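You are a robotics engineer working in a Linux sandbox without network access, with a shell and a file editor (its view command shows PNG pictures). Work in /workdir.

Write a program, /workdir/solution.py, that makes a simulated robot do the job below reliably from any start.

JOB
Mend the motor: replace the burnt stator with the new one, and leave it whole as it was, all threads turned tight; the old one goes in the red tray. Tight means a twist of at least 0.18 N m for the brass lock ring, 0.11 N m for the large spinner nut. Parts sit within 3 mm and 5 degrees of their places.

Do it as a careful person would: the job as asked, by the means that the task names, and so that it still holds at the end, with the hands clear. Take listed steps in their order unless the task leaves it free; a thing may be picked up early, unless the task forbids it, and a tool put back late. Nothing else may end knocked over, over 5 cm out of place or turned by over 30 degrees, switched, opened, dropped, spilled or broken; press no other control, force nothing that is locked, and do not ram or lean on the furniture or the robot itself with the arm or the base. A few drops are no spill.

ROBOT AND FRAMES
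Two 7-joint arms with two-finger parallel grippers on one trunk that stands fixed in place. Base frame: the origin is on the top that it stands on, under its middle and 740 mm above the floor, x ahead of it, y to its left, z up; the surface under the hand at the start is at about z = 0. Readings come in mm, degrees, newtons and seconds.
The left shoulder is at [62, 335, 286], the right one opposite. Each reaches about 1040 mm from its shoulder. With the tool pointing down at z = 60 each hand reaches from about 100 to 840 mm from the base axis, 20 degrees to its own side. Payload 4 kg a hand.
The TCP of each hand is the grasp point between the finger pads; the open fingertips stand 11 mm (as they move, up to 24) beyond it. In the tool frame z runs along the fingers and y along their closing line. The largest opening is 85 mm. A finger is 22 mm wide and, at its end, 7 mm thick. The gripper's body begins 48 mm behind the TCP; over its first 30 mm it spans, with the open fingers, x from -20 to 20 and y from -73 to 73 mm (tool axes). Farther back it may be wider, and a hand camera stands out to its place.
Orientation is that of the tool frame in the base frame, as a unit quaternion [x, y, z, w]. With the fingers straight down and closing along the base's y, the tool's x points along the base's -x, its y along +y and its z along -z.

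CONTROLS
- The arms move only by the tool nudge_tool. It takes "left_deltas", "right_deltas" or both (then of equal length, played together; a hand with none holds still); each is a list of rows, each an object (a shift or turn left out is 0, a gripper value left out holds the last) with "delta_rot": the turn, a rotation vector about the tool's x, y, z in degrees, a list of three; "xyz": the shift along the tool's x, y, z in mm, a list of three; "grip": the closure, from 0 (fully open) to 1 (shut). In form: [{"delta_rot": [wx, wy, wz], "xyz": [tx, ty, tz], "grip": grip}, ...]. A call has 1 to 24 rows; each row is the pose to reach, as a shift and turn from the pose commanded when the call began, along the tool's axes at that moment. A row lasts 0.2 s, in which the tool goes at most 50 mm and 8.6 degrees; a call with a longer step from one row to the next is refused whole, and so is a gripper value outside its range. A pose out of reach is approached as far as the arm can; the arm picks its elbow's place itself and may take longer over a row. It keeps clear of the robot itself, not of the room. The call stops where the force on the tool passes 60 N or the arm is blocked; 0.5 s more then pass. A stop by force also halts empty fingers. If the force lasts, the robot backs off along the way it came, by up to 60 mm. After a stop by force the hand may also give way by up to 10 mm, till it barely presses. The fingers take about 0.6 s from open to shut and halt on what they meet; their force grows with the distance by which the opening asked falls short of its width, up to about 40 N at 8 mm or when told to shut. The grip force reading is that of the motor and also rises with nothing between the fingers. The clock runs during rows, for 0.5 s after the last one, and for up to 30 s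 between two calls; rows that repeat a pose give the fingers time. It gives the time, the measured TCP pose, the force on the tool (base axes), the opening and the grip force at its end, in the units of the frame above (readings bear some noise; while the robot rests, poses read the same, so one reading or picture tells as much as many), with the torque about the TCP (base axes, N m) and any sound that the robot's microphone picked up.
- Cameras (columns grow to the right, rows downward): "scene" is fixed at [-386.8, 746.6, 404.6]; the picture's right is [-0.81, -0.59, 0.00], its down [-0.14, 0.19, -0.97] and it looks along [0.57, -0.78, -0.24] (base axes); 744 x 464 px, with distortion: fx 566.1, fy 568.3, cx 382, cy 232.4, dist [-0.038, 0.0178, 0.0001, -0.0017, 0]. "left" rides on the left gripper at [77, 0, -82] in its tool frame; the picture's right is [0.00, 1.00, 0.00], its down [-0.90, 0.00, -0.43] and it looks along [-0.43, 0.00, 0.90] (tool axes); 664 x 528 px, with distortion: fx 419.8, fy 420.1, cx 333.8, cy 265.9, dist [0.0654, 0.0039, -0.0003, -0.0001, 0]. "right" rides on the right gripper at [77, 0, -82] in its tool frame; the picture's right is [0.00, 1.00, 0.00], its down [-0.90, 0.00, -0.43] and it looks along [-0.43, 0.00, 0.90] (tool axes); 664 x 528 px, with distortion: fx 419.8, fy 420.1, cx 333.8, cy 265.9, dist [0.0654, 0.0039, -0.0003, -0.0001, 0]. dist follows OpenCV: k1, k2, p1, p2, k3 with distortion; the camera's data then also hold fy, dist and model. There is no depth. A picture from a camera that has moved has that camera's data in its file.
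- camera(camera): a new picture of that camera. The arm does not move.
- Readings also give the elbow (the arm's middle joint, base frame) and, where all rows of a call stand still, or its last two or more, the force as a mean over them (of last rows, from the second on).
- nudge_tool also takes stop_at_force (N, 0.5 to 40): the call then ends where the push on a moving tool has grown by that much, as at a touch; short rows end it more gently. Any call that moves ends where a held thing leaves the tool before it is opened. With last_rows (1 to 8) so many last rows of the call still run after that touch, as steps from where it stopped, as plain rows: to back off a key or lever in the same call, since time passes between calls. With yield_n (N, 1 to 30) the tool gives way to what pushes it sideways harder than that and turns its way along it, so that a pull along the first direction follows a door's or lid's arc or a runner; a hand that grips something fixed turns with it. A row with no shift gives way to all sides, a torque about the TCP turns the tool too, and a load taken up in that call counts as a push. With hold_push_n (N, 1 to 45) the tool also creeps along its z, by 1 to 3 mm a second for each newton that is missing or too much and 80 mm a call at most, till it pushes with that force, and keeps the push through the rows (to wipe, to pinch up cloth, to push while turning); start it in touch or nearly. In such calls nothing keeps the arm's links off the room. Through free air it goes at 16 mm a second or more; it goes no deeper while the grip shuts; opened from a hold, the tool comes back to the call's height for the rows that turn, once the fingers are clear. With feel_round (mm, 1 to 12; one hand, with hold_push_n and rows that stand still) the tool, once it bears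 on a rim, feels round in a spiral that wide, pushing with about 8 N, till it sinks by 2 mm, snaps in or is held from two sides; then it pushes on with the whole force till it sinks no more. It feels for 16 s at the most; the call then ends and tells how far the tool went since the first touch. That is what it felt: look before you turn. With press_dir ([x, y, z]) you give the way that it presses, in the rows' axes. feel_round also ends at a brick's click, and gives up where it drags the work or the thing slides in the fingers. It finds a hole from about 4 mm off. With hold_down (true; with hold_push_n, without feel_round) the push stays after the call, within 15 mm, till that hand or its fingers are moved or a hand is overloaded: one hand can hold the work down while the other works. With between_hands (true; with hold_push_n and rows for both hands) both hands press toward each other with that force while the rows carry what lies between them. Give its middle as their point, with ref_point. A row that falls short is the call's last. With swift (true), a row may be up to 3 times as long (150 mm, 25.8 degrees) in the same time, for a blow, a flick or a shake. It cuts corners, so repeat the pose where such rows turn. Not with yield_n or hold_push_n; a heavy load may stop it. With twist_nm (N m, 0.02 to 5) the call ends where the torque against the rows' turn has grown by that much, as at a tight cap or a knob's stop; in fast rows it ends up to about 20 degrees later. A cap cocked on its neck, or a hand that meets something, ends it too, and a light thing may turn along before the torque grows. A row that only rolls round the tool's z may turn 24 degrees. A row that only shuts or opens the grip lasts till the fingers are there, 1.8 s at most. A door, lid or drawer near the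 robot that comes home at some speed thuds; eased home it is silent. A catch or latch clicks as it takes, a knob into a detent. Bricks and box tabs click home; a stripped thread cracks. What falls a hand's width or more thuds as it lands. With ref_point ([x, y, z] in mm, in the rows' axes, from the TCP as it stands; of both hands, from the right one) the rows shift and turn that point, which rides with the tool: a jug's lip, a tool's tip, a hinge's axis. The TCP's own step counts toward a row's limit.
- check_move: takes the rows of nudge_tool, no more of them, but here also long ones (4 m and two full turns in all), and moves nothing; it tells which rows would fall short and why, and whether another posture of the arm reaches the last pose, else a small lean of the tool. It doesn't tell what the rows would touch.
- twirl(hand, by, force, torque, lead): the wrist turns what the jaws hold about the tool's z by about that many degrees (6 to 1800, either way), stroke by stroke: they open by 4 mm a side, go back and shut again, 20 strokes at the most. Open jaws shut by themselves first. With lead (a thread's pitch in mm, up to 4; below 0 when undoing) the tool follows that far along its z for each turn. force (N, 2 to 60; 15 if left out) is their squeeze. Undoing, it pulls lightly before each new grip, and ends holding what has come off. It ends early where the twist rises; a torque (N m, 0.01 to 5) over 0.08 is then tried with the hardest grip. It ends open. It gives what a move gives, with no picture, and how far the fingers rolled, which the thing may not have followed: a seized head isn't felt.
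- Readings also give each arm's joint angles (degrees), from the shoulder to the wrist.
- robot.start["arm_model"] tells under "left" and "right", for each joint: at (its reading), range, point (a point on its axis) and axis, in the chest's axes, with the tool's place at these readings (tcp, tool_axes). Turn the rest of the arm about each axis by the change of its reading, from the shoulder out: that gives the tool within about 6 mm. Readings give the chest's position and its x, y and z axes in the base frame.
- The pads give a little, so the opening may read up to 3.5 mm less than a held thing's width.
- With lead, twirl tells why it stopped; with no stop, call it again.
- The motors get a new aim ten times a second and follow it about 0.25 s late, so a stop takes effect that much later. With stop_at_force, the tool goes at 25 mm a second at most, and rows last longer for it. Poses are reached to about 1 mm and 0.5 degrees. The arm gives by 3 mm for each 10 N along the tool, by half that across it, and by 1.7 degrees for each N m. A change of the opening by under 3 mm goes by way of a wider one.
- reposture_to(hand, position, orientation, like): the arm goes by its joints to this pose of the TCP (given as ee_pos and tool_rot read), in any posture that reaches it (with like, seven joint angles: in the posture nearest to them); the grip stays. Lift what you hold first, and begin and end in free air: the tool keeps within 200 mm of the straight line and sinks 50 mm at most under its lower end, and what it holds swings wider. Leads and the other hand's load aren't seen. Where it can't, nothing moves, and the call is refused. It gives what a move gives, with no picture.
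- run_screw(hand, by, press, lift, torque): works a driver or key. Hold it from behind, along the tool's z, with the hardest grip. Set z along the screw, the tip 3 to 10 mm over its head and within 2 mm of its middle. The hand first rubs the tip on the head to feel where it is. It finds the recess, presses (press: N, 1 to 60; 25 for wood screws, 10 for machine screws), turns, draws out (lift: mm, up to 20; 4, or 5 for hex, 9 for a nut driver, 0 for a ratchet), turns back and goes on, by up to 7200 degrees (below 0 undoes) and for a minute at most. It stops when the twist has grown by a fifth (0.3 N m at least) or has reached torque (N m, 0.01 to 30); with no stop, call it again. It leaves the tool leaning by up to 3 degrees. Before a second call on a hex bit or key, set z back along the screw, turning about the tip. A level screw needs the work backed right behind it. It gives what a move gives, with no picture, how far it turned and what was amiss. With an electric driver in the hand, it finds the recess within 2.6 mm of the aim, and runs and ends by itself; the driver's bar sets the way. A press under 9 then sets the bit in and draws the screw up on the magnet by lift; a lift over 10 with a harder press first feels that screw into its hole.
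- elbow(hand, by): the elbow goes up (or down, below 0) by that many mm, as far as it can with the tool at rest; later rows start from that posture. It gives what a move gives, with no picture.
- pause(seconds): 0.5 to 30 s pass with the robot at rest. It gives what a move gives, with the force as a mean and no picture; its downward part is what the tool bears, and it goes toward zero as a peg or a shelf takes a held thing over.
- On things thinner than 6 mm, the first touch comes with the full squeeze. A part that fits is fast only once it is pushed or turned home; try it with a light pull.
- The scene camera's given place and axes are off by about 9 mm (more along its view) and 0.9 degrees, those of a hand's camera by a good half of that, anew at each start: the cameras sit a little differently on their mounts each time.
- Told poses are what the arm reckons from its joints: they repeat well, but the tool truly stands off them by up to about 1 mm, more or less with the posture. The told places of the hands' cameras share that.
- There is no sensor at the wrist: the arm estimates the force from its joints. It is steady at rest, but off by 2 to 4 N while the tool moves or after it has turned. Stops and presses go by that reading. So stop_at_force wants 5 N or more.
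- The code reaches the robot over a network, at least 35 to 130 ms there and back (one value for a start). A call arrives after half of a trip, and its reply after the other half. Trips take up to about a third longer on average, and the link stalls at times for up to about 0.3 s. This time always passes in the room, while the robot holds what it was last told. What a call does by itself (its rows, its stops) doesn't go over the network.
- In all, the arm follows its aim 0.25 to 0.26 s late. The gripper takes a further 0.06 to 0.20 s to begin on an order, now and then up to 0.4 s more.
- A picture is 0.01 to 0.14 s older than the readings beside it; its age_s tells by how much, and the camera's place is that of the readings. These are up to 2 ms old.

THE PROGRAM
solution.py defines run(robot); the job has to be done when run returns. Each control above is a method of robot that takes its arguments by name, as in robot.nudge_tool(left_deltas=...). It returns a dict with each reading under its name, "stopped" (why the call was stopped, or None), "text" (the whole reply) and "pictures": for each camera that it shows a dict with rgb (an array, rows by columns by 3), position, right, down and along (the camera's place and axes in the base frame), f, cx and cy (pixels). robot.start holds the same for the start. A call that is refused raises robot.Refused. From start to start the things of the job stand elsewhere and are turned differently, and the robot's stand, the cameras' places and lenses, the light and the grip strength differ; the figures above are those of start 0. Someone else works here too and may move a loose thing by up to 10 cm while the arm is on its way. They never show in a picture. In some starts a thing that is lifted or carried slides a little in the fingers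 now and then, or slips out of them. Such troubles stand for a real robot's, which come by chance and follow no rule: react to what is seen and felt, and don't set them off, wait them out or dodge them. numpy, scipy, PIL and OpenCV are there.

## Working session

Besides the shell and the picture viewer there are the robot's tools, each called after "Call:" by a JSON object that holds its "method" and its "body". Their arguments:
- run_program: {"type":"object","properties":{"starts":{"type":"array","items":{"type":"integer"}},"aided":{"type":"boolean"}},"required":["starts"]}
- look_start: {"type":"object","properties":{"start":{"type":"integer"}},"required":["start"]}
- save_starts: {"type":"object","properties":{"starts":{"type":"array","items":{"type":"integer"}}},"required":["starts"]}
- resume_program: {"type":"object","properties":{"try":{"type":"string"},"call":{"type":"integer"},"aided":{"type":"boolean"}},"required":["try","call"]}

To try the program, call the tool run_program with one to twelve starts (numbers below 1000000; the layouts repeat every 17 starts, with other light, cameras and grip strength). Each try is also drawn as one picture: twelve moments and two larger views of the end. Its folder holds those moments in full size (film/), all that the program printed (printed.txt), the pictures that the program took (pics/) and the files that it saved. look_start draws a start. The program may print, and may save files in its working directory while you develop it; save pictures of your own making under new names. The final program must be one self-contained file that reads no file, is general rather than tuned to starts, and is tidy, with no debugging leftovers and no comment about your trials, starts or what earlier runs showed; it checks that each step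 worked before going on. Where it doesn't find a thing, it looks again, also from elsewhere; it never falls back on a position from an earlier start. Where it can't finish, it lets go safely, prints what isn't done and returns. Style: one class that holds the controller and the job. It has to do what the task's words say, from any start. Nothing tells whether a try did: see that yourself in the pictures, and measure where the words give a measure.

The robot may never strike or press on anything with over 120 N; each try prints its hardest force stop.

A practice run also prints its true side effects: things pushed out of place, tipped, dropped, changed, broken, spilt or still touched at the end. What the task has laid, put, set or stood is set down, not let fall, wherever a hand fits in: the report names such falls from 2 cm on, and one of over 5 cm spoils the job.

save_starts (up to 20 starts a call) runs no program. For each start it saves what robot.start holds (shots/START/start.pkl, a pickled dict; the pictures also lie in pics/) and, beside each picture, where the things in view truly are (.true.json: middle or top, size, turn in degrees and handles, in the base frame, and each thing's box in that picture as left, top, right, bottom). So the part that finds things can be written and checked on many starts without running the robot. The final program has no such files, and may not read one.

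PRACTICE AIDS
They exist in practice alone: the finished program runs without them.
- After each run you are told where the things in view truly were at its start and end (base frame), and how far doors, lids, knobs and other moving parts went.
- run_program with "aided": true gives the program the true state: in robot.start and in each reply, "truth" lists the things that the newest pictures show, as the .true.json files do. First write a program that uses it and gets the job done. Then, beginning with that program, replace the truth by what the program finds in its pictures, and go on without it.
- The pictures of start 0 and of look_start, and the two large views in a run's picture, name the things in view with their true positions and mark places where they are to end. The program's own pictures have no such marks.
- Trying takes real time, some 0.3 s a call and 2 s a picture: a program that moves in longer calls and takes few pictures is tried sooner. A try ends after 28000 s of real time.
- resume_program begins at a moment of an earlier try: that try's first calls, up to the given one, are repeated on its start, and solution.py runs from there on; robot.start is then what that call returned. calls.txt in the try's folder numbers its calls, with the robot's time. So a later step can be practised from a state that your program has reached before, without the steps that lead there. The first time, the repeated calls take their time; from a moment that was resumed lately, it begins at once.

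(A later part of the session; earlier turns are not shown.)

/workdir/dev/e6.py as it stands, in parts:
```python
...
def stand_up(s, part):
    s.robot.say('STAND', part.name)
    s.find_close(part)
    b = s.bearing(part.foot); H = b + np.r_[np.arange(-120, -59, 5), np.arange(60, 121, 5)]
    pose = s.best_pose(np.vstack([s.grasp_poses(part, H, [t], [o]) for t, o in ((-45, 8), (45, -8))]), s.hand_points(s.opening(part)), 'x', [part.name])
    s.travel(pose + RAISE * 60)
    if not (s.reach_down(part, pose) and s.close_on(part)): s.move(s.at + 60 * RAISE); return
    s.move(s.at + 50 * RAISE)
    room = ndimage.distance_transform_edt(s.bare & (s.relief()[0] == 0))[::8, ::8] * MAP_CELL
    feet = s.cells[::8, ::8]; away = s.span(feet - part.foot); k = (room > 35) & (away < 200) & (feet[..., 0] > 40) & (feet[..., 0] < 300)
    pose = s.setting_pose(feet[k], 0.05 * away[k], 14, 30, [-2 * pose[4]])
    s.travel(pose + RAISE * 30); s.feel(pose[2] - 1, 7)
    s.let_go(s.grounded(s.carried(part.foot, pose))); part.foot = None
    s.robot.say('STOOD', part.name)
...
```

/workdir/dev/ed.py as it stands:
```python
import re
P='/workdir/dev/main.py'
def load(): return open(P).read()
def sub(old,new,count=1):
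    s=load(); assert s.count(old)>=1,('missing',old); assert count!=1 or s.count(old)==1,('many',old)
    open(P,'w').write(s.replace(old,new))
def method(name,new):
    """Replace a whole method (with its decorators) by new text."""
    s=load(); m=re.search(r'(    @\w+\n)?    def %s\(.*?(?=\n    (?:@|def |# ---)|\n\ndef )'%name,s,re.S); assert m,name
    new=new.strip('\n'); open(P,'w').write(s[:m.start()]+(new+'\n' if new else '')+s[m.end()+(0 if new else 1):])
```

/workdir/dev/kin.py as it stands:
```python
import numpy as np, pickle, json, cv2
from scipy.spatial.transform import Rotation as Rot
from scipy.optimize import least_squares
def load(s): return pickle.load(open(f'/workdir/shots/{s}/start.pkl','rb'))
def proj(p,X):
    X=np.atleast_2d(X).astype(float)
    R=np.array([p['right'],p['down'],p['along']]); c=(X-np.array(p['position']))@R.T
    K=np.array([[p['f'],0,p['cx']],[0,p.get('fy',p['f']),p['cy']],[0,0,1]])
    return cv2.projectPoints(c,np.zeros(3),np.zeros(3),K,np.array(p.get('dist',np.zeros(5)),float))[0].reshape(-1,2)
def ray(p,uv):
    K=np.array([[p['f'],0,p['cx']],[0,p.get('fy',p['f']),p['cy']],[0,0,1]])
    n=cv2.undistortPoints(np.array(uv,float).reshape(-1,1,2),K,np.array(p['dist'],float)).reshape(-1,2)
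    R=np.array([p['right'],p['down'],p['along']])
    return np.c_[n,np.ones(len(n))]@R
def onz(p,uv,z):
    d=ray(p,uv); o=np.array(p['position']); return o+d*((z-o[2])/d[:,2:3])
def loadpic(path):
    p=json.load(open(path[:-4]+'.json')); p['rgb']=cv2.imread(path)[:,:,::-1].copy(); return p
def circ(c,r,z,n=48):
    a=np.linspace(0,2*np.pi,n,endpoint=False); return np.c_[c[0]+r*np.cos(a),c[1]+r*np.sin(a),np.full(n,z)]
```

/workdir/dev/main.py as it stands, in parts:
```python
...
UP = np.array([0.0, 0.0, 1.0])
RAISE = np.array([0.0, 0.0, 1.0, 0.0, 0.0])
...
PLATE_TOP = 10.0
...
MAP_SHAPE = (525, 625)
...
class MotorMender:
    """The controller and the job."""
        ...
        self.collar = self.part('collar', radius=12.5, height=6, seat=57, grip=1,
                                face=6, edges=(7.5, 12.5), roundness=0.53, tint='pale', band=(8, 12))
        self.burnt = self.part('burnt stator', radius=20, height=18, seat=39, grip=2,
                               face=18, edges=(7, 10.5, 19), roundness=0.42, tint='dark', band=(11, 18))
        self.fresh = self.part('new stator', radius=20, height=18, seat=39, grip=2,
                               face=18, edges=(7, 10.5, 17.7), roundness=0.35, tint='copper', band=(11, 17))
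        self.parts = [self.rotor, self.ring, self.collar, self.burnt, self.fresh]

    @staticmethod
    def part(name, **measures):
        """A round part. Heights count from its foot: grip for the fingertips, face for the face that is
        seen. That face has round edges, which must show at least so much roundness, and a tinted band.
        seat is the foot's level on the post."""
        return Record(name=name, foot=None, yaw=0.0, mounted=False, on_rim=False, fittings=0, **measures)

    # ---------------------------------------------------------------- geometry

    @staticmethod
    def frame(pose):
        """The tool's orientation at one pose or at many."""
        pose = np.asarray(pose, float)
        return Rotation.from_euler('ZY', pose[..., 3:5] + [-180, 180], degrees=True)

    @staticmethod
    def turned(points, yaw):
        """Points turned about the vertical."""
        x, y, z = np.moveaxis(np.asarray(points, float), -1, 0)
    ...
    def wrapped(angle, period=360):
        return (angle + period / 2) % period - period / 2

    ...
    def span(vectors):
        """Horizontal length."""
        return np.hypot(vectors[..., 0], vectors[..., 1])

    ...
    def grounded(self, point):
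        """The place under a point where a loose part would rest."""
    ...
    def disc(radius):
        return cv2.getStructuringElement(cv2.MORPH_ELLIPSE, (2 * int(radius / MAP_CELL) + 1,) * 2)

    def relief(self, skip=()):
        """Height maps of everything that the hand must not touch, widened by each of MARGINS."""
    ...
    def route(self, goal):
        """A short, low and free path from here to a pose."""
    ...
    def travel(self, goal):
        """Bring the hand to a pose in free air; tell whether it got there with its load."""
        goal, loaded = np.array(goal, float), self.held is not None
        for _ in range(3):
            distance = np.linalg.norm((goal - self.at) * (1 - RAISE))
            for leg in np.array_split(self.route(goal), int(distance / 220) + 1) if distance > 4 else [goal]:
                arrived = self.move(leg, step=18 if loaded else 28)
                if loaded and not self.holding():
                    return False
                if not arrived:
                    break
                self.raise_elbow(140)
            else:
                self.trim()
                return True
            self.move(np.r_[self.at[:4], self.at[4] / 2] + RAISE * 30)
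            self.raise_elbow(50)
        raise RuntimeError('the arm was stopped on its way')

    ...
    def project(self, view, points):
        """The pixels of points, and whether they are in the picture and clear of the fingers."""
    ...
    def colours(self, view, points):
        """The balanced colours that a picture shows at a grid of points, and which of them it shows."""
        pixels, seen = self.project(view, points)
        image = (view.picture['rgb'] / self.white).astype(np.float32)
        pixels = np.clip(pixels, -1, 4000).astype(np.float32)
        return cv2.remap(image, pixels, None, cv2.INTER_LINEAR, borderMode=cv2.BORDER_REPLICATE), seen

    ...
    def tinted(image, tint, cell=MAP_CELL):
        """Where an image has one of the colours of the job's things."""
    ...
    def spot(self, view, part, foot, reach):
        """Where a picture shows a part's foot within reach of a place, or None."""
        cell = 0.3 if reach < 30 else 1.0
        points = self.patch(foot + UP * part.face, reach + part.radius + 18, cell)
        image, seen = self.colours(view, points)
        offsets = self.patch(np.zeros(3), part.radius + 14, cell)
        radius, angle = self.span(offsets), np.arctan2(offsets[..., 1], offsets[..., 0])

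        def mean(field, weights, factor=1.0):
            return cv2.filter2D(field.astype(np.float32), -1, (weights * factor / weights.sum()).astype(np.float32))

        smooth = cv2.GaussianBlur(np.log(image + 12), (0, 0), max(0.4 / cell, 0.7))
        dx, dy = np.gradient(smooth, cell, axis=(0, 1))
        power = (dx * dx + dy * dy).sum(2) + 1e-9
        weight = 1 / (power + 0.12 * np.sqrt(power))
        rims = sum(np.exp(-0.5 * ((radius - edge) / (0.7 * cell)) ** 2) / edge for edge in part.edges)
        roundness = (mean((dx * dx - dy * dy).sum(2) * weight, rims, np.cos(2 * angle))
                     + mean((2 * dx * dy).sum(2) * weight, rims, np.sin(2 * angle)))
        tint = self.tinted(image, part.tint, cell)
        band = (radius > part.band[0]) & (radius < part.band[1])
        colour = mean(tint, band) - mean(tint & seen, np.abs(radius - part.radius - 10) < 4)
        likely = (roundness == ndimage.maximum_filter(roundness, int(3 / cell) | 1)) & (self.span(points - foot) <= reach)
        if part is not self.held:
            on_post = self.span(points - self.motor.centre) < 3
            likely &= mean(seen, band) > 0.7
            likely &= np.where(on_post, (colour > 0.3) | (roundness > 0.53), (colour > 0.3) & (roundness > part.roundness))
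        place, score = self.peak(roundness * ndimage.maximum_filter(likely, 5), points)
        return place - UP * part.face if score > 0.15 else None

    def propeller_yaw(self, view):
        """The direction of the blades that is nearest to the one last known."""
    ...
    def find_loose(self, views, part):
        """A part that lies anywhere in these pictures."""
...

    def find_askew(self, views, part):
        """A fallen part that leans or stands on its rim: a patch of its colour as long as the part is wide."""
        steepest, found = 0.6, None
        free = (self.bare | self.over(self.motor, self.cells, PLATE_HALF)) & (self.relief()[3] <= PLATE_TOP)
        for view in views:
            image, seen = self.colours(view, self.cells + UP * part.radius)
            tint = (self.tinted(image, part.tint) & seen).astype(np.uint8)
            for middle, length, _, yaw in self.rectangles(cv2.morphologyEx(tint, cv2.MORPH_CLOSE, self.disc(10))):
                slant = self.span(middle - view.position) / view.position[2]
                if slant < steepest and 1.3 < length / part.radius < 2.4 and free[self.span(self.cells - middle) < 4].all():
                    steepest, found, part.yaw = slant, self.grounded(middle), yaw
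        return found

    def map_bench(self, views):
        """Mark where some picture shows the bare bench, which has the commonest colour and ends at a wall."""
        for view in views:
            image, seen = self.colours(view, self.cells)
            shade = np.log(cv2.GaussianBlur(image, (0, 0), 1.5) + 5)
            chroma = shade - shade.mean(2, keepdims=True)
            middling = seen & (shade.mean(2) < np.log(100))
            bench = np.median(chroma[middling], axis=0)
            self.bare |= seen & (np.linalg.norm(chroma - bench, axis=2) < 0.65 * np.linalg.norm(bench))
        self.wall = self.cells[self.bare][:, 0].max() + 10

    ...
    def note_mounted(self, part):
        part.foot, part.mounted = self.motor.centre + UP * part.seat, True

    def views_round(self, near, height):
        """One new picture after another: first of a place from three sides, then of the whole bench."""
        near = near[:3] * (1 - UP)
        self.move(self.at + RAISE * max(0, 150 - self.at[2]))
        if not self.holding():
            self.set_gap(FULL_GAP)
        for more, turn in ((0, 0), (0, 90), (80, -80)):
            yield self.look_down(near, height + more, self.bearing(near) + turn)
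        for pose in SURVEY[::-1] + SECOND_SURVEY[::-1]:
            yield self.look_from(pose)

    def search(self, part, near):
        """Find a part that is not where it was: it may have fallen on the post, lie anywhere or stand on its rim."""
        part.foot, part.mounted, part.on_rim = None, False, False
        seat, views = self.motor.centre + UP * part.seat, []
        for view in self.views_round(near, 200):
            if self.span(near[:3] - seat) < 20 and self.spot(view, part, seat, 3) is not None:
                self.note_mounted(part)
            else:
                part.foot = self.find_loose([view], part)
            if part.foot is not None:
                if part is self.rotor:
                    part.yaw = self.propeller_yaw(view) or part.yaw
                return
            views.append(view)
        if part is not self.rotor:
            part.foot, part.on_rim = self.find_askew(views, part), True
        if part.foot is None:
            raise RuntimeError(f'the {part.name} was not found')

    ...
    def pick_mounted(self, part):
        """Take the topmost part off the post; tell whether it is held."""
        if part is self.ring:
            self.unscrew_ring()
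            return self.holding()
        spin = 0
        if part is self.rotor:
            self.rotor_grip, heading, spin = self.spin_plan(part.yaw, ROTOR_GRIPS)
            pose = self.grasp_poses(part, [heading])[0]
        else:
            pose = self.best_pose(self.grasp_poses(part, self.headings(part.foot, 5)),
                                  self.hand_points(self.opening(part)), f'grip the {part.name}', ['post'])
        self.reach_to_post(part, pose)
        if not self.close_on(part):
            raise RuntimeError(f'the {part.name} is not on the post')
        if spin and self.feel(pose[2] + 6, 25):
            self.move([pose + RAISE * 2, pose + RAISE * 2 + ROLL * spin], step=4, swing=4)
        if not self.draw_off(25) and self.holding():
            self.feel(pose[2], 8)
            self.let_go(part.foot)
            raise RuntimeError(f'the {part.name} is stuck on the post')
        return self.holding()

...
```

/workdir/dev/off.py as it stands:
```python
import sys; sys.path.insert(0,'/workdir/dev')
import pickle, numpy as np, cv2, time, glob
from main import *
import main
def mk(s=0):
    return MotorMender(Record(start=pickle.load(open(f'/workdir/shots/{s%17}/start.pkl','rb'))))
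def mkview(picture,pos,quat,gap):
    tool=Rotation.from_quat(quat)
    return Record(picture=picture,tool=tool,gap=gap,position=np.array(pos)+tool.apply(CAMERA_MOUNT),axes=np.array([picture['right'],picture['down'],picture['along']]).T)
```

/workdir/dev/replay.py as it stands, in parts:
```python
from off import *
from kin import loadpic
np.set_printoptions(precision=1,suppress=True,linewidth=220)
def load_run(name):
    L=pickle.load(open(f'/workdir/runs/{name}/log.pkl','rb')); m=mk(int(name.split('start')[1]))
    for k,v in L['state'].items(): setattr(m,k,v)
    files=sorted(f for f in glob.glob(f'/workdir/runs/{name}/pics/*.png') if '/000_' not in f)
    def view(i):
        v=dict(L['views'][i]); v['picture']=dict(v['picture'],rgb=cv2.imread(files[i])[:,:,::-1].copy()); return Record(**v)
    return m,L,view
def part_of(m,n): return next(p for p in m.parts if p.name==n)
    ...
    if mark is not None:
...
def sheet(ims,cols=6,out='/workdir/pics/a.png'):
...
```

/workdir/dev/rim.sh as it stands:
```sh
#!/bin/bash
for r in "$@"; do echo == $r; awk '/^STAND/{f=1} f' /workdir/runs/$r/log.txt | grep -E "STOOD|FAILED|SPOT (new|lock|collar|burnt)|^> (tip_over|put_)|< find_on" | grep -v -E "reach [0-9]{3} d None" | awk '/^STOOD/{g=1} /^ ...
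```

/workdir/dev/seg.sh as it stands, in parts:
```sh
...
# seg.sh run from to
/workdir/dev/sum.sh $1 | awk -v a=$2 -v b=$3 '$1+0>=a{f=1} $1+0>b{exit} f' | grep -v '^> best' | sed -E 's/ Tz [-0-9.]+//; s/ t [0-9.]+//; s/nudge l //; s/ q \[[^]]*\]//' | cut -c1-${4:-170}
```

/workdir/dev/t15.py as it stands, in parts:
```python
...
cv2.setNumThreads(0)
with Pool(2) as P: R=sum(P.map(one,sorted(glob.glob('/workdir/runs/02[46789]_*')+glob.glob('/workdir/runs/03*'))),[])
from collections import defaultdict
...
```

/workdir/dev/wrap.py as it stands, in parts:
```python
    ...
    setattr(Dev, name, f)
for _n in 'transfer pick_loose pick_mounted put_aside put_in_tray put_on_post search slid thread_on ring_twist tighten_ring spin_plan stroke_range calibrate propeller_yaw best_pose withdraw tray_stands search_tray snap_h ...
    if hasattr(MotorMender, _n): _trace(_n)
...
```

```bash
cd /workdir/dev; export OMP_NUM_THREADS=1; cat > /tmp/p.py <<'E'
import sys; sys.path.insert(0,'/workdir/dev')
from ed import *
method('find_askew','''    def find_askew(self, views, part):
        """A fallen part that leans or stands on its rim: a patch as long as the part is wide,
        which stands out from the bench or the motor's plate in most of the pictures."""
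        ground = self.relief()[3]
        votes = np.zeros(MAP_SHAPE)
        for view in views:
            image, seen = self.colours(view, self.cells + UP * part.radius)
            odd = np.where(ground > 0, self.tinted(image, part.tint), ~self.bench_coloured(image, seen))
            votes += (odd - 0.7) * (seen & (self.span(self.cells - view.position) < 0.7 * view.position[2]))
        patches = ((votes > 0.5) & (ground <= PLATE_TOP)).astype(np.uint8)
        best, found = part.radius, None
        for middle, length, width, yaw in self.rectangles(cv2.morphologyEx(patches, cv2.MORPH_CLOSE, self.disc(4))):
            misfit = abs(length - 2 * part.radius) + abs(width - part.height) / 2
            if misfit < best:
                best, found, part.yaw = misfit, self.grounded(middle), yaw
        return found
''')
method('map_bench','''    def map_bench(self, views):
        """Mark where some picture shows the bare bench, which ends at a wall."""
        for view in views:
            self.bare |= self.bench_coloured(*self.colours(view, self.cells))
        self.wall = self.cells[self.bare][:, 0].max() + 10
''')
sub("""    @staticmethod
    def rectangles(mask):
""",'''    @staticmethod
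    def bench_coloured(image, seen):
        """Where the seen part of an image has its commonest colour, which is the bench's."""
        shade = np.log(cv2.GaussianBlur(image, (0, 0), 1.5) + 5)
        chroma = shade - shade.mean(2, keepdims=True)
        bench = np.median(chroma[seen & (shade.mean(2) < np.log(100))], axis=0)
        return seen & (np.linalg.norm(chroma - bench, axis=2) < 0.65 * np.linalg.norm(bench))

    @staticmethod
    def rectangles(mask):
''')
E
python3 /tmp/p.py; cat > t14.py <<'E'
from replay import *
import os
from multiprocessing import Pool
CASES=[('028_start54','new stator',range(18,28)),('027_start56','lock ring',range(14,20)),('030_start11','new stator',range(28,38)),('030_start12','new stator',range(25,35)),('030_start3','new stator',range(29,39)),('030_start4','new stator',range(28,38)),('030_start7','new stator',range(22,27)),
('030_start3','burnt stator',range(17,21)),('030_start4','burnt stator',range(17,20)),('030_start16','burnt stator',range(17,21)),('030_start16','collar',range(34,38)),('030_start4','lock ring',range(54,56))]
def one(c):
    run,name,idx=c; m,L,view=load_run(run); m.map_bench([view(i) for i in range(3)]); V=[view(i) for i in idx]
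    for i in range(idx[0]+2):
        for p in m.parts:
            t=next((e for n,e in L['views'][i]['truth'].items() if p.name in n and 'centre' in e),None)
            if t:
                p.t=t; p.foot=np.r_[t['centre'][:2],t['foot_top_z'][0]]
                if p is m.rotor: p.yaw=t['yaw']+15
    p=part_of(m,name); p.foot=None; got=[]
    def rect(mask):
        got.append(mask); R=list(MotorMender.rectangles(mask)); got.append(sorted((round(abs(l-2*p.radius)+abs(w-p.height)/2),round(l),round(w),c[:2].round().tolist()) for c,l,w,y in R)[:3]); return R
    m.rectangles=rect; f=m.find_askew(V,p)
    im=np.dstack([got[0]*255,got[0]*255,(m.relief()[3]>0)*120]).astype(np.uint8)[75:425,25:525][::-1,::-1]
    return f'{run} {name} {f} {m.wrapped(p.yaw-p.t["yaw"],180):.0f} true {p.t["centre"]} {got[1]}',cv2.resize(im,None,fx=.7,fy=.7,interpolation=cv2.INTER_AREA)
cv2.setNumThreads(0)
with Pool(2) as P: R=P.map(one,CASES)
print('\n'.join(r[0] for r in R)); sheet([r[1] for r in R],4)
E
python3 t14.py
```

```text
028_start54 new stator [  98.6 -387.2    0. ] -10 true [92.0, -157.0, 19.0] [(3, 38, 21, [99.0, -387.0]), (8, 37, 28, [92.0, -158.0]), (35, 70, 9, [495.0, -232.0])]
027_start56 lock ring [ 119.2 -117.4   10. ] -1 true [118.0, -117.0, 22.0] [(7, 19, 9, [119.0, -117.0]), (24, 6, 0, [164.0, -139.0]), (28, 2, 0, [11.0, -62.0])]
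030_start11 new stator [-133. -198.    0.] 63 true [163.0, -173.0, 20.0] [(2, 40, 14, [-133.0, -198.0]), (6, 38, 28, [163.0, -173.0]), (15, 28, 12, [-137.0, -38.0])]
030_start12 new stator [ 143. -175.    0.] 1 true [144.0, -175.0, 20.0] [(6, 38, 28, [143.0, -175.0]), (26, 22, 2, [617.0, 125.0]), (35, 12, 4, [112.0, -387.0])]
030_start3 new stator [ 175.5 -224.4    0. ] -3 true [176.0, -224.0, 19.0] [(7, 38, 29, [176.0, -224.0]), (13, 27, 18, [100.0, -385.0]), (43, 72, 40, [-114.0, -56.0])]
030_start4 new stator [  96. -388.    0.] -80 true [141.0, -186.0, 20.0] [(8, 32, 18, [96.0, -388.0]), (9, 37, 30, [141.0, -187.0]), (21, 23, 10, [131.0, 540.0])]
030_start7 new stator [  49.9 -110.8    0. ] 3 true [50.0, -110.0, 20.0] [(6, 39, 28, [50.0, -111.0]), (44, 80, 26, [479.0, -78.0]), (161, 174, 71, [-116.0, -133.0])]
030_start3 burnt stator [ 206. -186.    0.] -7 true [206.0, -189.0, 20.0] [(5, 36, 20, [206.0, -186.0]), (40, 8, 1, [202.0, -141.0]), (40, 8, 2, [258.0, -110.0])]
030_start4 burnt stator [242.7 176.    0. ] 3 true [242.0, 176.0, 20.0] [(2, 39, 20, [243.0, 176.0]), (30, 69, 20, [349.0, 213.0]), (36, 12, 2, [204.0, 71.0])]
030_start16 burnt stator [ 304.4 -261.8    0. ] 2 true [304.0, -261.0, 20.0] [(4, 43, 21, [304.0, -262.0]), (12, 29, 19, [331.0, -299.0]), (23, 19, 14, [323.0, -355.0])]
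030_start16 collar [ 227. -230.    0.] 16 true [227.0, -230.0, 12.0] [(3, 24, 10, [227.0, -230.0]), (10, 17, 10, [109.0, -133.0]), (14, 12, 4, [181.0, -68.0])]
030_start4 lock ring [ 180. -150.    0.] -11 true [178.0, -150.0, 12.0] [(12, 32, 20, [180.0, -150.0])]
```

View /workdir/pics/a.png

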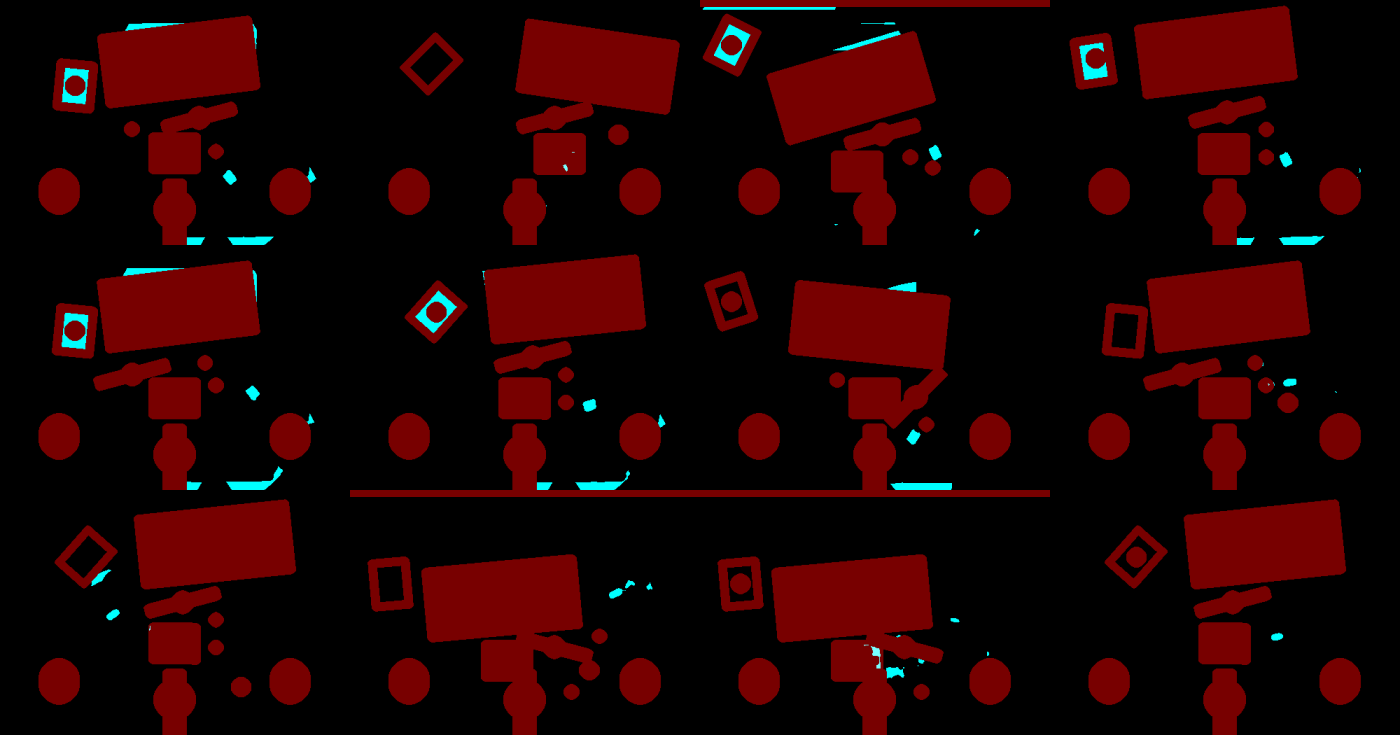

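```bash
cd /workdir/dev; export OMP_NUM_THREADS=1; cat > /tmp/p.py <<'E'
import sys; sys.path.insert(0,'/workdir/dev')
from ed import *
method('find_askew','''    def find_askew(self, views, part, near):
        """A part that has fallen near a place and leans or stands on its rim: a patch as long
        as the part is wide, which stands out from its ground in most of the pictures."""
        ground = self.relief()[3]
        votes = np.zeros(MAP_SHAPE)
        for view in views:
            image, seen = self.colours(view, self.cells + UP * part.radius)
            odd = np.where(self.bare & (ground == 0), ~self.bench_coloured(image, seen), self.tinted(image, part.tint))
            votes += (odd - 0.7) * (seen & (self.span(self.cells - view.position) < 0.7 * view.position[2]))
        patches = ((votes > 0.5) & (ground <= PLATE_TOP)).astype(np.uint8)
        best, found = part.radius + 5, None
        for middle, length, width, yaw in self.rectangles(cv2.morphologyEx(patches, cv2.MORPH_CLOSE, self.disc(4))):
            misfit = abs(length - 2 * part.radius) + abs(width - part.height) / 3 + self.span(middle - near) / 30
            if misfit < best:
                best, found, part.yaw = misfit, self.grounded(middle), yaw
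        return found
''')
sub("self.find_askew(views, part)","self.find_askew(views, part, near)")
E
python3 /tmp/p.py; sed -i 's/m.find_askew(V,p)/m.find_askew(V,p,m.motor.centre)/' t14.py; python3 t14.py | cut -c1-200; cat main.py wrap.py e6.py > ../solution.py
```

```text
028_start54 new stator [  92. -158.    0.] 5 true [92.0, -157.0, 19.0] [(8, 37, 28, [92.0, -158.0]), (15, 50, 8, [-84.0, -61.0]), (25, 62, 24, [440.0, 521.0])]
027_start56 lock ring [ 119.2 -117.4   10. ] -1 true [118.0, -117.0, 22.0] [(7, 19, 9, [119.0, -117.0]), (24, 6, 0, [164.0, -139.0]), (28, 2, 0, [11.0, -62.0])]
030_start11 new stator [ 163. -173.    0.] -0 true [163.0, -173.0, 20.0] [(3, 40, 12, [-132.0, -198.0]), (6, 38, 28, [163.0, -173.0]), (11, 36, 3, [370.0, 586.0])]
030_start12 new stator [ 143. -175.    0.] 1 true [144.0, -175.0, 20.0] [(6, 38, 28, [143.0, -175.0]), (13, 48, 8, [-84.0, -60.0]), (48, 78, 37, [432.0, 531.0])]
030_start3 new stator [-83. -56.   0.] 50 true [176.0, -224.0, 19.0] [(4, 40, 10, [-83.0, -56.0]), (7, 38, 29, [176.0, -224.0]), (17, 55, 13, [446.0, 518.0])]
030_start4 new stator [ 140.6 -186.8    0. ] 1 true [141.0, -186.0, 20.0] [(7, 42, 8, [-84.0, -57.0]), (9, 37, 30, [141.0, -187.0]), (26, 20, 6, [131.0, 538.0])]
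030_start7 new stator [  49.9 -110.8    0. ] 3 true [50.0, -110.0, 20.0] [(6, 39, 28, [50.0, -111.0]), (139, 174, 8, [-84.0, -133.0])]
030_start3 burnt stator [ 206. -186.    0.] -7 true [206.0, -189.0, 20.0] [(5, 36, 20, [206.0, -186.0]), (40, 8, 1, [202.0, -141.0]), (40, 8, 2, [258.0, -110.0])]
030_start4 burnt stator [242.7 176.    0. ] 3 true [242.0, 176.0, 20.0] [(2, 39, 20, [243.0, 176.0]), (30, 69, 20, [349.0, 212.0]), (36, 12, 2, [204.0, 71.0])]
030_start16 burnt stator [ 304.4 -261.8    0. ] 2 true [304.0, -261.0, 20.0] [(4, 43, 21, [304.0, -262.0]), (12, 29, 19, [331.0, -299.0]), (47, 2, 0, [312.0, -287.0])]
030_start16 collar [ 227. -230.    0.] 16 true [227.0, -230.0, 12.0] [(3, 24, 10, [227.0, -230.0]), (10, 17, 10, [109.0, -133.0]), (14, 12, 4, [181.0, -68.0])]
030_start4 lock ring [ 180. -150.    0.] -11 true [178.0, -150.0, 12.0] [(12, 32, 20, [180.0, -150.0])]
```

Call:
{"method": "run_program", "body": {"starts": [4,7,11,16,8,9], "aided": true}}

```text
start 4: the program ran to its end; ended at 287 s after 145 calls; force stops 0; side effects: none; picture: runs/031_start4/film.png
truly, at the start (base frame, mm): new stator middle [36.0, -190.0, 9.0], turned -73.0 degrees; long propeller middle [160.0, 0.0, 86.0], turned -75.0 degrees; blue washer middle [160.0, 0.0, 93.0], turned -90.0 degrees; rotor bell middle [160.0, 0.0, 71.0], turned -90.0 degrees; large spinner nut middle [160.0, 0.0, 108.0], turned -90.0 degrees; scrap top [405.0, 252.0, 4.0], turned 139.0 degrees; leaflet middle [443.0, -114.0, 133.0], turned -84.0 degrees; red tray middle [405.0, 252.0, 14.0], turned 139.0 degrees
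truly, at the end (base frame, mm): new stator middle [36.0, -190.0, 9.0], turned -73.0 degrees; white spacer collar middle [230.0, 122.0, 3.0], turned -94.0 degrees; long propeller middle [262.0, -54.0, 49.0], turned -75.0 degrees; blue washer middle [262.0, -54.0, 56.0], turned -90.0 degrees; brass lock ring middle [150.0, -118.0, 5.0], turned -46.0 degrees; rotor bell middle [262.0, -54.0, 34.0], turned -90.0 degrees; large spinner nut middle [262.0, -54.0, 71.0], turned -90.0 degrees; burnt stator middle [172.0, -171.0, 20.0], turned 54.0 degrees; scrap top [405.0, 252.0, 4.0], turned 139.0 degrees; leaflet middle [443.0, -114.0, 133.0], turned -84.0 degrees; red tray middle [405.0, 252.0, 14.0], turned 139.0 degrees
Stopped: there is no room to grip the burnt stator. Not done: put the burnt stator in the tray, fit the new stator, fit the collar, fit the lock ring, tighten the lock ring, fit the rotor, tighten the spinner nut.
calls 145 pics 25 cpu 27

start 7: the program ran to its end; ended at 353 s after 177 calls; force stops 0; side effects: none; picture: runs/031_start7/film.png
truly, at the start (base frame, mm): new stator middle [21.0, -212.0, 9.0], turned 48.0 degrees; long propeller middle [160.0, 0.0, 86.0], turned -75.0 degrees; blue washer middle [160.0, 0.0, 93.0], turned -90.0 degrees; rotor bell middle [160.0, 0.0, 71.0], turned -90.0 degrees; large spinner nut middle [160.0, 0.0, 108.0], turned -90.0 degrees; scrap top [438.0, 409.0, 4.0], turned -162.0 degrees; leaflet middle [370.0, 14.0, 133.0], turned -96.0 degrees; red tray middle [438.0, 409.0, 14.0], turned -162.0 degrees
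truly, at the end (base frame, mm): new stator middle [48.0, -108.0, 20.0], turned 145.0 degrees; white spacer collar middle [86.0, -149.0, 3.0], turned -153.0 degrees; long propeller middle [165.0, -117.0, 49.0], turned -45.0 degrees; blue washer middle [165.0, -117.0, 56.0], turned -60.0 degrees; brass lock ring middle [213.0, 107.0, 5.0], turned -75.0 degrees; rotor bell middle [165.0, -117.0, 34.0], turned -60.0 degrees; large spinner nut middle [165.0, -117.0, 71.0], turned -60.0 degrees; leaflet middle [370.0, 14.0, 133.0], turned -96.0 degrees
ion(*arguments)
    ~~~~~~^^^^^^^^^^^^
  File "solution.py", line 1218, in f
    r = getattr(MotorMender, name)(s, *a, **k)
  File "solution.py", line 1253, in transfer
    return _transfer(s, part, put)
  File "solution.py", line 1129, in transfer
    self.search(part, self.at)
    ~~~~~~~~~~~^^^^^^^^^^^^^^^
  File "solution.py", line 1218, in f
    r = getattr(MotorMender, name)(s, *a, **k)
  File "solution.py", line 725, in search
    part.foot, part.on_rim = self.find_askew(views, part, near), True
                             ~~~~~~~~~~~~~~~^^^^^^^^^^^^^^^^^^^
  File "solution.py", line 615, in find_askew
    misfit = abs(length - 2 * part.radius) + abs(width - part.height) / 3 + self.span(middle - near) / 30
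                                                                                      ~~~~~~~^~~~~~
ValueError: operands could not be broadcast together with shapes (3,) (5,) 

calls 177 pics 32 cpu 33

start 11: the program ran to its end; ended at 301 s after 163 calls; force stops 0; side effects: none; picture: runs/031_start11/film.png
truly, at the start (base frame, mm): new stator middle [37.0, -120.0, 9.0], turned 7.0 degrees; long propeller middle [110.0, 50.0, 86.0], turned -75.0 degrees; blue washer middle [110.0, 50.0, 93.0], turned -90.0 degrees; rotor bell middle [110.0, 50.0, 71.0], turned -90.0 degrees; large spinner nut middle [110.0, 50.0, 108.0], turned -90.0 degrees; scrap top [471.0, 409.0, 4.0], turned 153.0 degrees; purple stock bin middle [450.0, 630.0, 35.0], turned -86.0 degrees; leaflet middle [349.0, 66.0, 133.0], turned -73.0 degrees; red tray middle [471.0, 409.0, 14.0], turned 153.0 degrees
truly, at the end (base frame, mm): new stator middle [37.0, -120.0, 9.0], turned 7.0 degrees; white spacer collar middle [103.0, -166.0, 3.0], turned -151.0 degrees; long propeller middle [215.0, -23.0, 49.0], turned -75.0 degrees; blue washer middle [215.0, -23.0, 56.0], turned -90.0 degrees; brass lock ring middle [149.0, -102.0, 5.0], turned -146.0 degrees; rotor bell middle [215.0, -23.0, 34.0], turned -90.0 degrees; large spinner nut middle [215.0, -23.0, 71.0], turned -90.0 degrees; burnt stator middle [191.0, -183.0, 20.0], turned -117.0 degrees; scrap top [471.0, 409.0, 4.0], turned 153.0 degrees; leaflet middle [349.0, 66.0, 133.0], turned -73.0 degrees
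Stopped: there is no room to grip the burnt stator. Not done: put the burnt stator in the tray, fit the new stator, fit the collar, fit the lock ring, tighten the lock ring, fit the rotor, tighten the spinner nut.
calls 163 pics 22 cpu 25

start 16: the program ran to its end; ended at 328 s after 178 calls; force stops 0; side effects: none; picture: runs/031_start16/film.png
truly, at the start (base frame, mm): new stator middle [84.0, -185.0, 9.0], turned -66.0 degrees; long propeller middle [110.0, 50.0, 86.0], turned -75.0 degrees; blue washer middle [110.0, 50.0, 93.0], turned -90.0 degrees; rotor bell middle [110.0, 50.0, 71.0], turned -90.0 degrees; large spinner nut middle [110.0, 50.0, 108.0], turned -90.0 degrees; scrap top [330.0, 383.0, 4.0], turned -175.0 degrees; leaflet middle [291.0, 64.0, 133.0], turned -85.0 degrees; red tray middle [330.0, 383.0, 14.0], turned -175.0 degrees; purple stock bin middle [450.0, 630.0, 35.0], turned -86.0 degrees
truly, at the end (base frame, mm): new stator middle [84.0, -185.0, 9.0], turned -66.0 degrees; white spacer collar middle [182.0, -213.0, 3.0], turned -29.0 degrees; long propeller middle [149.0, -87.0, 49.0], turned -105.0 degrees; blue washer middle [149.0, -87.0, 56.0], turned -120.0 degrees; brass lock ring middle [21.0, -133.0, 5.0], turned 154.0 degrees; rotor bell middle [149.0, -87.0, 34.0], turned -120.0 degrees; large spinner nut middle [149.0, -87.0, 71.0], turned -120.0 degrees; burnt stator middle [254.0, -242.0, 20.0], turned -120.0 degrees; leaflet middle [291.0, 64.0, 133.0], turned -85.0 degrees
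Stopped: there is no room to grip the burnt stator. Not done: put the burnt stator in the tray, fit the new stator, fit the collar, fit the lock ring, tighten the lock ring, fit the rotor, tighten the spinner nut.
calls 178 pics 26 cpu 27

start 8: the program ran to its end; ended at 275 s after 138 calls; force stops 0; side effects: none; picture: runs/031_start8/film.png
truly, at the start (base frame, mm): new stator middle [119.0, -231.0, 9.0], turned -96.0 degrees; long propeller middle [160.0, 0.0, 86.0], turned -75.0 degrees; brass lock ring middle [160.0, 0.0, 67.0], turned -90.0 degrees; rotor bell middle [160.0, 0.0, 71.0], turned -90.0 degrees; large spinner nut middle [160.0, 0.0, 108.0], turned -90.0 degrees; burnt stator middle [160.0, 0.0, 48.0], turned -90.0 degrees; scrap top [358.0, 402.0, 4.0], turned 176.0 degrees; leaflet middle [397.0, -32.0, 133.0], turned -93.0 degrees; red tray middle [358.0, 402.0, 14.0], turned 176.0 degrees
truly, at the end (base frame, mm): new stator middle [119.0, -231.0, 9.0], turned -96.0 degrees; white spacer collar middle [103.0, -151.0, 3.0], turned -150.0 degrees; long propeller middle [183.0, -118.0, 49.0], turned -45.0 degrees; blue washer middle [183.0, -118.0, 56.0], turned -60.0 degrees; brass lock ring middle [230.0, 122.0, 5.0], turned -15.0 degrees; rotor bell middle [183.0, -118.0, 34.0], turned -60.0 degrees; large spinner nut middle [183.0, -118.0, 71.0], turned -60.0 degrees; burnt stator middle [46.0, -123.0, 20.0], turned -34.0 degrees; scrap top [358.0, 402.0, 4.0], turned 176.0 degrees; leaflet middle [397.0, -32.0, 133.0], turned -93.0 degrees
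Stopped: there is no room to grip the burnt stator. Not done: put the burnt stator in the tray, fit the new stator, fit the collar, fit the lock ring, tighten the lock ring, fit the rotor, tighten the spinner nut.
calls 138 pics 22 cpu 25

start 9: the program ran to its end; ended at 268 s after 145 calls; force stops 0; side effects: ms burnt is still touched; picture: runs/031_start9/film.png
truly, at the start (base frame, mm): new stator middle [-6.0, -244.0, 9.0], turned -9.0 degrees; long propeller middle [110.0, 50.0, 86.0], turned -75.0 degrees; blue washer middle [110.0, 50.0, 93.0], turned -90.0 degrees; rotor bell middle [110.0, 50.0, 71.0], turned -90.0 degrees; large spinner nut middle [110.0, 50.0, 108.0], turned -90.0 degrees; scrap top [382.0, 353.0, 4.0], turned 131.0 degrees; leaflet middle [355.0, 14.0, 133.0], turned -96.0 degrees; red tray middle [382.0, 353.0, 14.0], turned 131.0 degrees; purple stock bin middle [450.0, 630.0, 35.0], turned -86.0 degrees
truly, at the end (base frame, mm): new stator middle [-6.0, -244.0, 9.0], turned -9.0 degrees; white spacer collar middle [38.0, -151.0, 3.0], turned -151.0 degrees; long propeller middle [182.0, -70.0, 49.0], turned -75.0 degrees; blue washer middle [182.0, -70.0, 56.0], turned -90.0 degrees; brass lock ring middle [119.0, -135.0, 5.0], turned -148.0 degrees; rotor bell middle [182.0, -70.0, 34.0], turned -90.0 degrees; large spinner nut middle [182.0, -70.0, 71.0], turned -90.0 degrees; burnt stator middle [200.0, -228.0, 9.0], turned -87.0 degrees; leaflet middle [355.0, 14.0, 133.0], turned -96.0 degrees; orange wire reel middle [480.0, -510.0, 25.0], turned -90.0 degrees
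Traceback (most recent call last):
  File "solution.py", line 1226, in run
    try: d.run()
         ~~~~~^^
  File "solution.py", line 1167, in run
    action(*arguments)
    ~~~~~~^^^^^^^^^^^^
  File "solution.py", line 1218, in f
    r = getattr(MotorMender, name)(s, *a, **k)
  File "solution.py", line 1249, in transfer
    try: stand_up(s, part)
         ~~~~~~~~^^^^^^^^^
  File "solution.py", line 1244, in stand_up
    s.let_go(s.grounded(s.carried(part.foot, pose))); part.foot = None
                        ~~~~~~~~~^^^^^^^^^^^^^^^^^
  File "solution.py", line 775, in carried
    return pose[..., :3] + (self.frame(pose) * self.frame(self.grasp).inv()).apply(point - self.grasp[:3])
                                                                                   ~~~~~~^~~~~~~~~~~~~~~~
TypeError: unsupported operand type(s) for -: 'NoneType' and 'float'

calls 145 pics 17 cpu 20
```

```bash
cd /workdir; dev/rim.sh 031_start{4,11,16,8}; tail -12 runs/031_start9/log.txt | sed -E 's/ Tz [-0-9.]+//; s/ t [0-9.]+//; s/nudge l //' | cut -c1-200
```

```text
== 031_start4
STOOD burnt stator
 21 exp [290.6 56.2 0. ] reach 399 d [-128.5 -55.5] true None
 21 exp [162. 0.7 10. ] reach 10 d None true None
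 24 exp [353.3 59.2 0. ] reach 399 d [-193.3 -56.8] true ([172, -171, 20], -2, tilt, 90, yaw, 54)
 24 exp [160. 2.4 10. ] reach 10 d [-1.7 -3.3] true ([172, -171, 20], -2, tilt, 90, yaw, 54)
== 031_start11
STOOD burnt stator
 21 exp [290.1 57.7 0. ] reach 400 d [-182.7 -7.5] true None
 21 exp [107.4 50.1 10. ] reach 10 d [2.1 1. ] true None
== 031_start16
STOOD burnt stator
 25 exp [166.2 -54.8 0. ] reach 400 d [-53.8 104. ] true ([254, -242, 20], -7, tilt, 90, yaw, -120)
 25 exp [112.3 49.1 10. ] reach 10 d [0.1 0.8] true ([254, -242, 20], -7, tilt, 90, yaw, -120)
== 031_start8
STOOD burnt stator
 20 exp [ 160.5 -153.4 0. ] reach 399 d [ -1.2 152.3] true ([46, -123, 20], -5, tilt, 90, yaw, -34)
 20 exp [159.3 -1.1 10. ] reach 10 d None true ([46, -123, 20], -5, tilt, 90, yaw, -34)
 21 exp [289.4 56.7 0. ] reach 400 d [-129.9 -54.9] true ([46, -123, 20], -5, tilt, 90, yaw, -34)
 21 exp [159.5 1.9 10. ] reach 10 d [ 0.4 -2.3] true ([46, -123, 20], -5, tilt, 90, yaw, -34)
137 elbow l 0 {'by': 300} [144.1, -215.9, 85.8] az 167.8 F [-1.9, -4.9, 3.2] gap 54.0 gf 0.1 q [61, 67, -6, 51, -29, 92, 134] left hand out of reach, approached as far as the arm can: row 1 the left u
138 4  [144.3, -216.2, 46.7] az 167.7 F [-2.5, -4.0, 3.3] gap 54.0 gf 0.1 q [61, 70, -7, 52, -28, 89, 136] hardest press of base, trunk or arm so far: 33 N
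139 10 {'stop_at_force': 12} [144.4, -216.3, 24.9] az 167.7 F [0.6, 0.0, 0.7] gap 54.0 gf 0.1 q [61, 72, -5, 51, -29, 88, 138] hardest press of base, trunk or arm so far: 33 N
140 1  [144.6, -216.3, 25.2] az 167.7 F [0.6, -0.1, 0.2] gap 38.9 gf 37.5 q [61, 72, -5, 51, -29, 88, 137] hardest press of base, trunk or arm so far: 33 N
141 camera pic 16
   SPOT burnt stator pic 16 exp [ 134.2 -214.1    0. ] reach 8 d [0.2 0.1] true ([135.0, -214.0, 9.0], 0.0, 'tilt', 0, 'yaw', -90.0)
142 4  [144.3, -216.1, 76.2] az 167.7 F [-0.8, -1.1, -3.4] gap 38.9 gf 37.7 q [61, 68, -6, 52, -28, 91, 135] hardest press of base, trunk or arm so far: 33 N
> best_pose   
< best_pose [ 173.4 -224.6   30.7 -192.2  -45.1]
143 14  [172.8, -225.2, 60.8] az 167.6 F [1.8, 1.3, -1.0] gap 0.0 gf 26.9 q [101, 53, 0, 92, 61, 54, 46] hardest press of base, trunk or arm so far: 33 N stopped in row 14 (left hand): the held thing 
144 14 {'stop_at_force': 7} [172.6, -225.2, 42.5] az 167.6 F [-0.4, 0.2, 2.1] gap 0.0 gf 27.0 q [101, 55, -1, 91, 63, 54, 43] hardest press of base, trunk or arm so far: 33 N stopped in row 10 (left h
145 7 {'stop_at_force': 7} [172.5, -225.1, 42.5] az 167.4 F [-0.8, 0.4, 0.3] gap 0.0 gf 27.1 q [100, 55, -1, 91, 63, 54, 43] hardest press of base, trunk or arm so far: 33 N stopped in row 4 (left han
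```

```bash
cd /workdir; grep -E "^13[5-7] " runs/031_start9/log.txt; grep -l "hardest press" runs/*/log.txt; cd dev; export OMP_NUM_THREADS=1; cat > t16.py <<'E'
from replay import *
import os
from multiprocessing import Pool
def one(d):
    n=os.path.basename(d); m,L,view=load_run(n); out=[]
    pk=MotorMender.peak; last=[0]
    def peak(score,points):
        r=pk(score,points); last[0]=r[1]; return r
    m.peak=peak; on={p.name:p is not m.fresh for p in m.parts}
    far={x[0] for x in L['spots'] if x[3]>30 and x[0]>7}
    for i,v in enumerate(L['views']):
        for p in m.parts:
            t=next((e for k,e in v['truth'].items() if p.name in k and 'centre' in e),None)
            if t: on[p.name]=m.span(np.array(t['centre'])-m.motor.centre)<4
        if i not in far: continue
        v=view(i); top=next((p.name for p in m.parts if on[p.name]),'base')
        for p in m.parts:
            if on[p.name] and top!=p.name: continue
            if top!=p.name and top!='base' and (top=='rotor' or (p is not m.rotor and part_of(m,top).seat>=p.seat)): continue
            seat=m.motor.centre+UP*p.seat
            if not m.project(v,seat+UP*p.face)[1]: continue
            m.spot(v,p,seat,3); out.append((p.name,top,round(last[0],2),n,i))
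    return out
cv2.setNumThreads(0)
with Pool(2) as P: R=sum(P.map(one,sorted(glob.glob('/workdir/runs/02[46789]_*')+glob.glob('/workdir/runs/03*'))),[])
from collections import defaultdict
D=defaultdict(list)
for r in R: D[r[:2]].append(r[2:])
for k in sorted(D):
    v=sorted(D[k]); print(k,len(v),[x[0] for x in v[:3]],'..',[x[0] for x in v[-6:]],v[-1][1:])
E
python3 t16.py
```

```text
135 camera pic 15
136 nudge l 21  t 246.7 [145.9, -217.2, 90.5] az 167.8 F [-0.6, -4.6, 4.2] Tz -0.78 gap 54.0 gf 0.1 q [43, 87, -86, 50, 41, 95, 98] the left upper arm leant on something, up to 33 N hardest press of base, trunk or arm so far: 33 N
137 elbow l 0 {'by': 300} t 250.2 [144.1, -215.9, 85.8] az 167.8 F [-1.9, -4.9, 3.2] Tz -1.01 gap 54.0 gf 0.1 q [61, 67, -6, 51, -29, 92, 134] left hand out of reach, approached as far as the arm can: row 1 the left upper arm leant on something, up to 19 N hardest press of base, trunk or arm so far: 33 N
runs/029_start1/log.txt
runs/029_start16/log.txt
runs/031_start9/log.txt
('burnt stator', 'base') 74 [0.0, -0.0, 0.0] .. [0.4, 0.41, 0.45, 0.48, 0.5, 0.51] ('030_start3', 37)
('burnt stator', 'burnt stator') 1 [0.39] .. [0.39] ('024_start31', 12)
('collar', 'base') 74 [0.0, 0.0, 0.0] .. [-0.0, -0.0, 0.12, 0.15, 0.24, 0.26] ('031_start7', 24)
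('collar', 'burnt stator') 1 [0.0] .. [0.0] ('024_start31', 12)
('collar', 'collar') 3 [0.36, 0.47, 0.58] .. [0.36, 0.47, 0.58] ('027_start56', 10)
('collar', 'new stator') 5 [0.0, -0.0, 0.0] .. [0.0, -0.0, 0.0, -0.0, -0.0] ('030_start3', 48)
('lock ring', 'base') 74 [0.0, 0.0, 0.0] .. [-0.0, 0.0, -0.0, 0.0, -0.0, 0.0] ('031_start8', 21)
('lock ring', 'burnt stator') 1 [0.0] .. [0.0] ('024_start31', 12)
('lock ring', 'collar') 3 [-0.0, -0.0, 0.0] .. [-0.0, -0.0, 0.0] ('030_start4', 54)
('lock ring', 'new stator') 5 [0.0, -0.0, 0.0] .. [0.0, -0.0, 0.0, -0.0, 0.0] ('030_start3', 48)
('new stator', 'base') 74 [0.0, -0.0, -0.0] .. [0.0, 0.0, 0.0, 0.0, -0.0, -0.0] ('031_start8', 21)
('new stator', 'new stator') 5 [0.35, 0.36, 0.37] .. [0.35, 0.36, 0.37, 0.37, 0.53] ('024_start31', 25)
('rotor', 'base') 74 [0.0, -0.0, 0.0] .. [-0.0, 0.0, -0.0, -0.0, -0.0, 0.0] ('031_start8', 21)
('rotor', 'burnt stator') 1 [0.0] .. [0.0] ('024_start31', 12)
('rotor', 'collar') 3 [-0.0, -0.0, 0.0] .. [-0.0, -0.0, 0.0] ('030_start4', 54)
('rotor', 'new stator') 5 [-0.0, -0.0, 0.0] .. [-0.0, -0.0, 0.0, -0.0, 0.0] ('030_start3', 48)
```

```bash
cd /workdir/dev; export OMP_NUM_THREADS=1; cat > /tmp/p.py <<'E'
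import sys; sys.path.insert(0,'/workdir/dev')
from ed import *
sub("""            on_post = self.span(points - self.motor.centre) < 3
            likely &= mean(seen, band) > 0.7
            likely &= np.where(on_post, (colour > 0.3) | (roundness > 0.53), (colour > 0.3) & (roundness > part.roundness))
""","""            likely &= mean(seen, band) > 0.7
            if foot[2] >= part.seat:
                likely &= (colour > 0.3) | (roundness > 0.53)
            else:
                likely &= (colour > 0.3) & (roundness > part.roundness) & (self.span(points - self.motor.centre) > 25)
""")
sub("""            distance = np.linalg.norm((goal - self.at) * (1 - RAISE))
""","""            distance = np.linalg.norm((goal - self.at) * (1 - RAISE))
            legs = int(distance / 220 + abs(goal[4] - self.at[4]) / 15) + 1
""")
sub("np.array_split(self.route(goal), int(distance / 220) + 1)","np.array_split(self.route(goal), legs)")
sub("    def search(self, part, near):\n","    def search(self, part, near, off_post=False):\n")
sub("""            if self.span(near[:3] - seat) < 20 and self.spot(view, part, seat, 3) is not None:
                self.note_mounted(part)
            else:
                part.foot = self.find_loose([view], part)
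""","""            part.foot = self.find_loose([view], part)
            if part.foot is None and not off_post and self.spot(view, part, seat, 3) is not None:
                self.note_mounted(part)
""")
sub("""        seat, views = self.motor.centre + UP * part.seat, []
""","""        seat, views = self.motor.centre + UP * part.seat, []
        off_post = off_post or self.span(near - seat) > 20
""")
sub("self.search(part, self.at)","self.search(part, self.at[:3])")
sub("near = near[:3] * (1 - UP)","near = near * (1 - UP)")
sub("""            raise RuntimeError(f'the {part.name} is not on the post')
""","""            self.search(part, part.foot, off_post=True)
            return False
""")
sub("self.span(middle - near) / 30","self.span(middle - near) / 20")
sub("best, found = part.radius + 5, None","best, found = part.radius + 8, None")
E
python3 /tmp/p.py; sed -i 's/^    s.travel(pose + RAISE \* 30); s.feel(pose\[2\] - 1, 7)/    if not s.travel(pose + RAISE * 30): return\n    s.feel(pose[2] - 1, 7)/' e6.py; sed -i 's/find_on_rim/find_askew/' wrap.py; sed -i 's/< find_on/< find_as/' rim.sh; cat main.py wrap.py e6.py > ../solution.py
```

```text
(no output)
```

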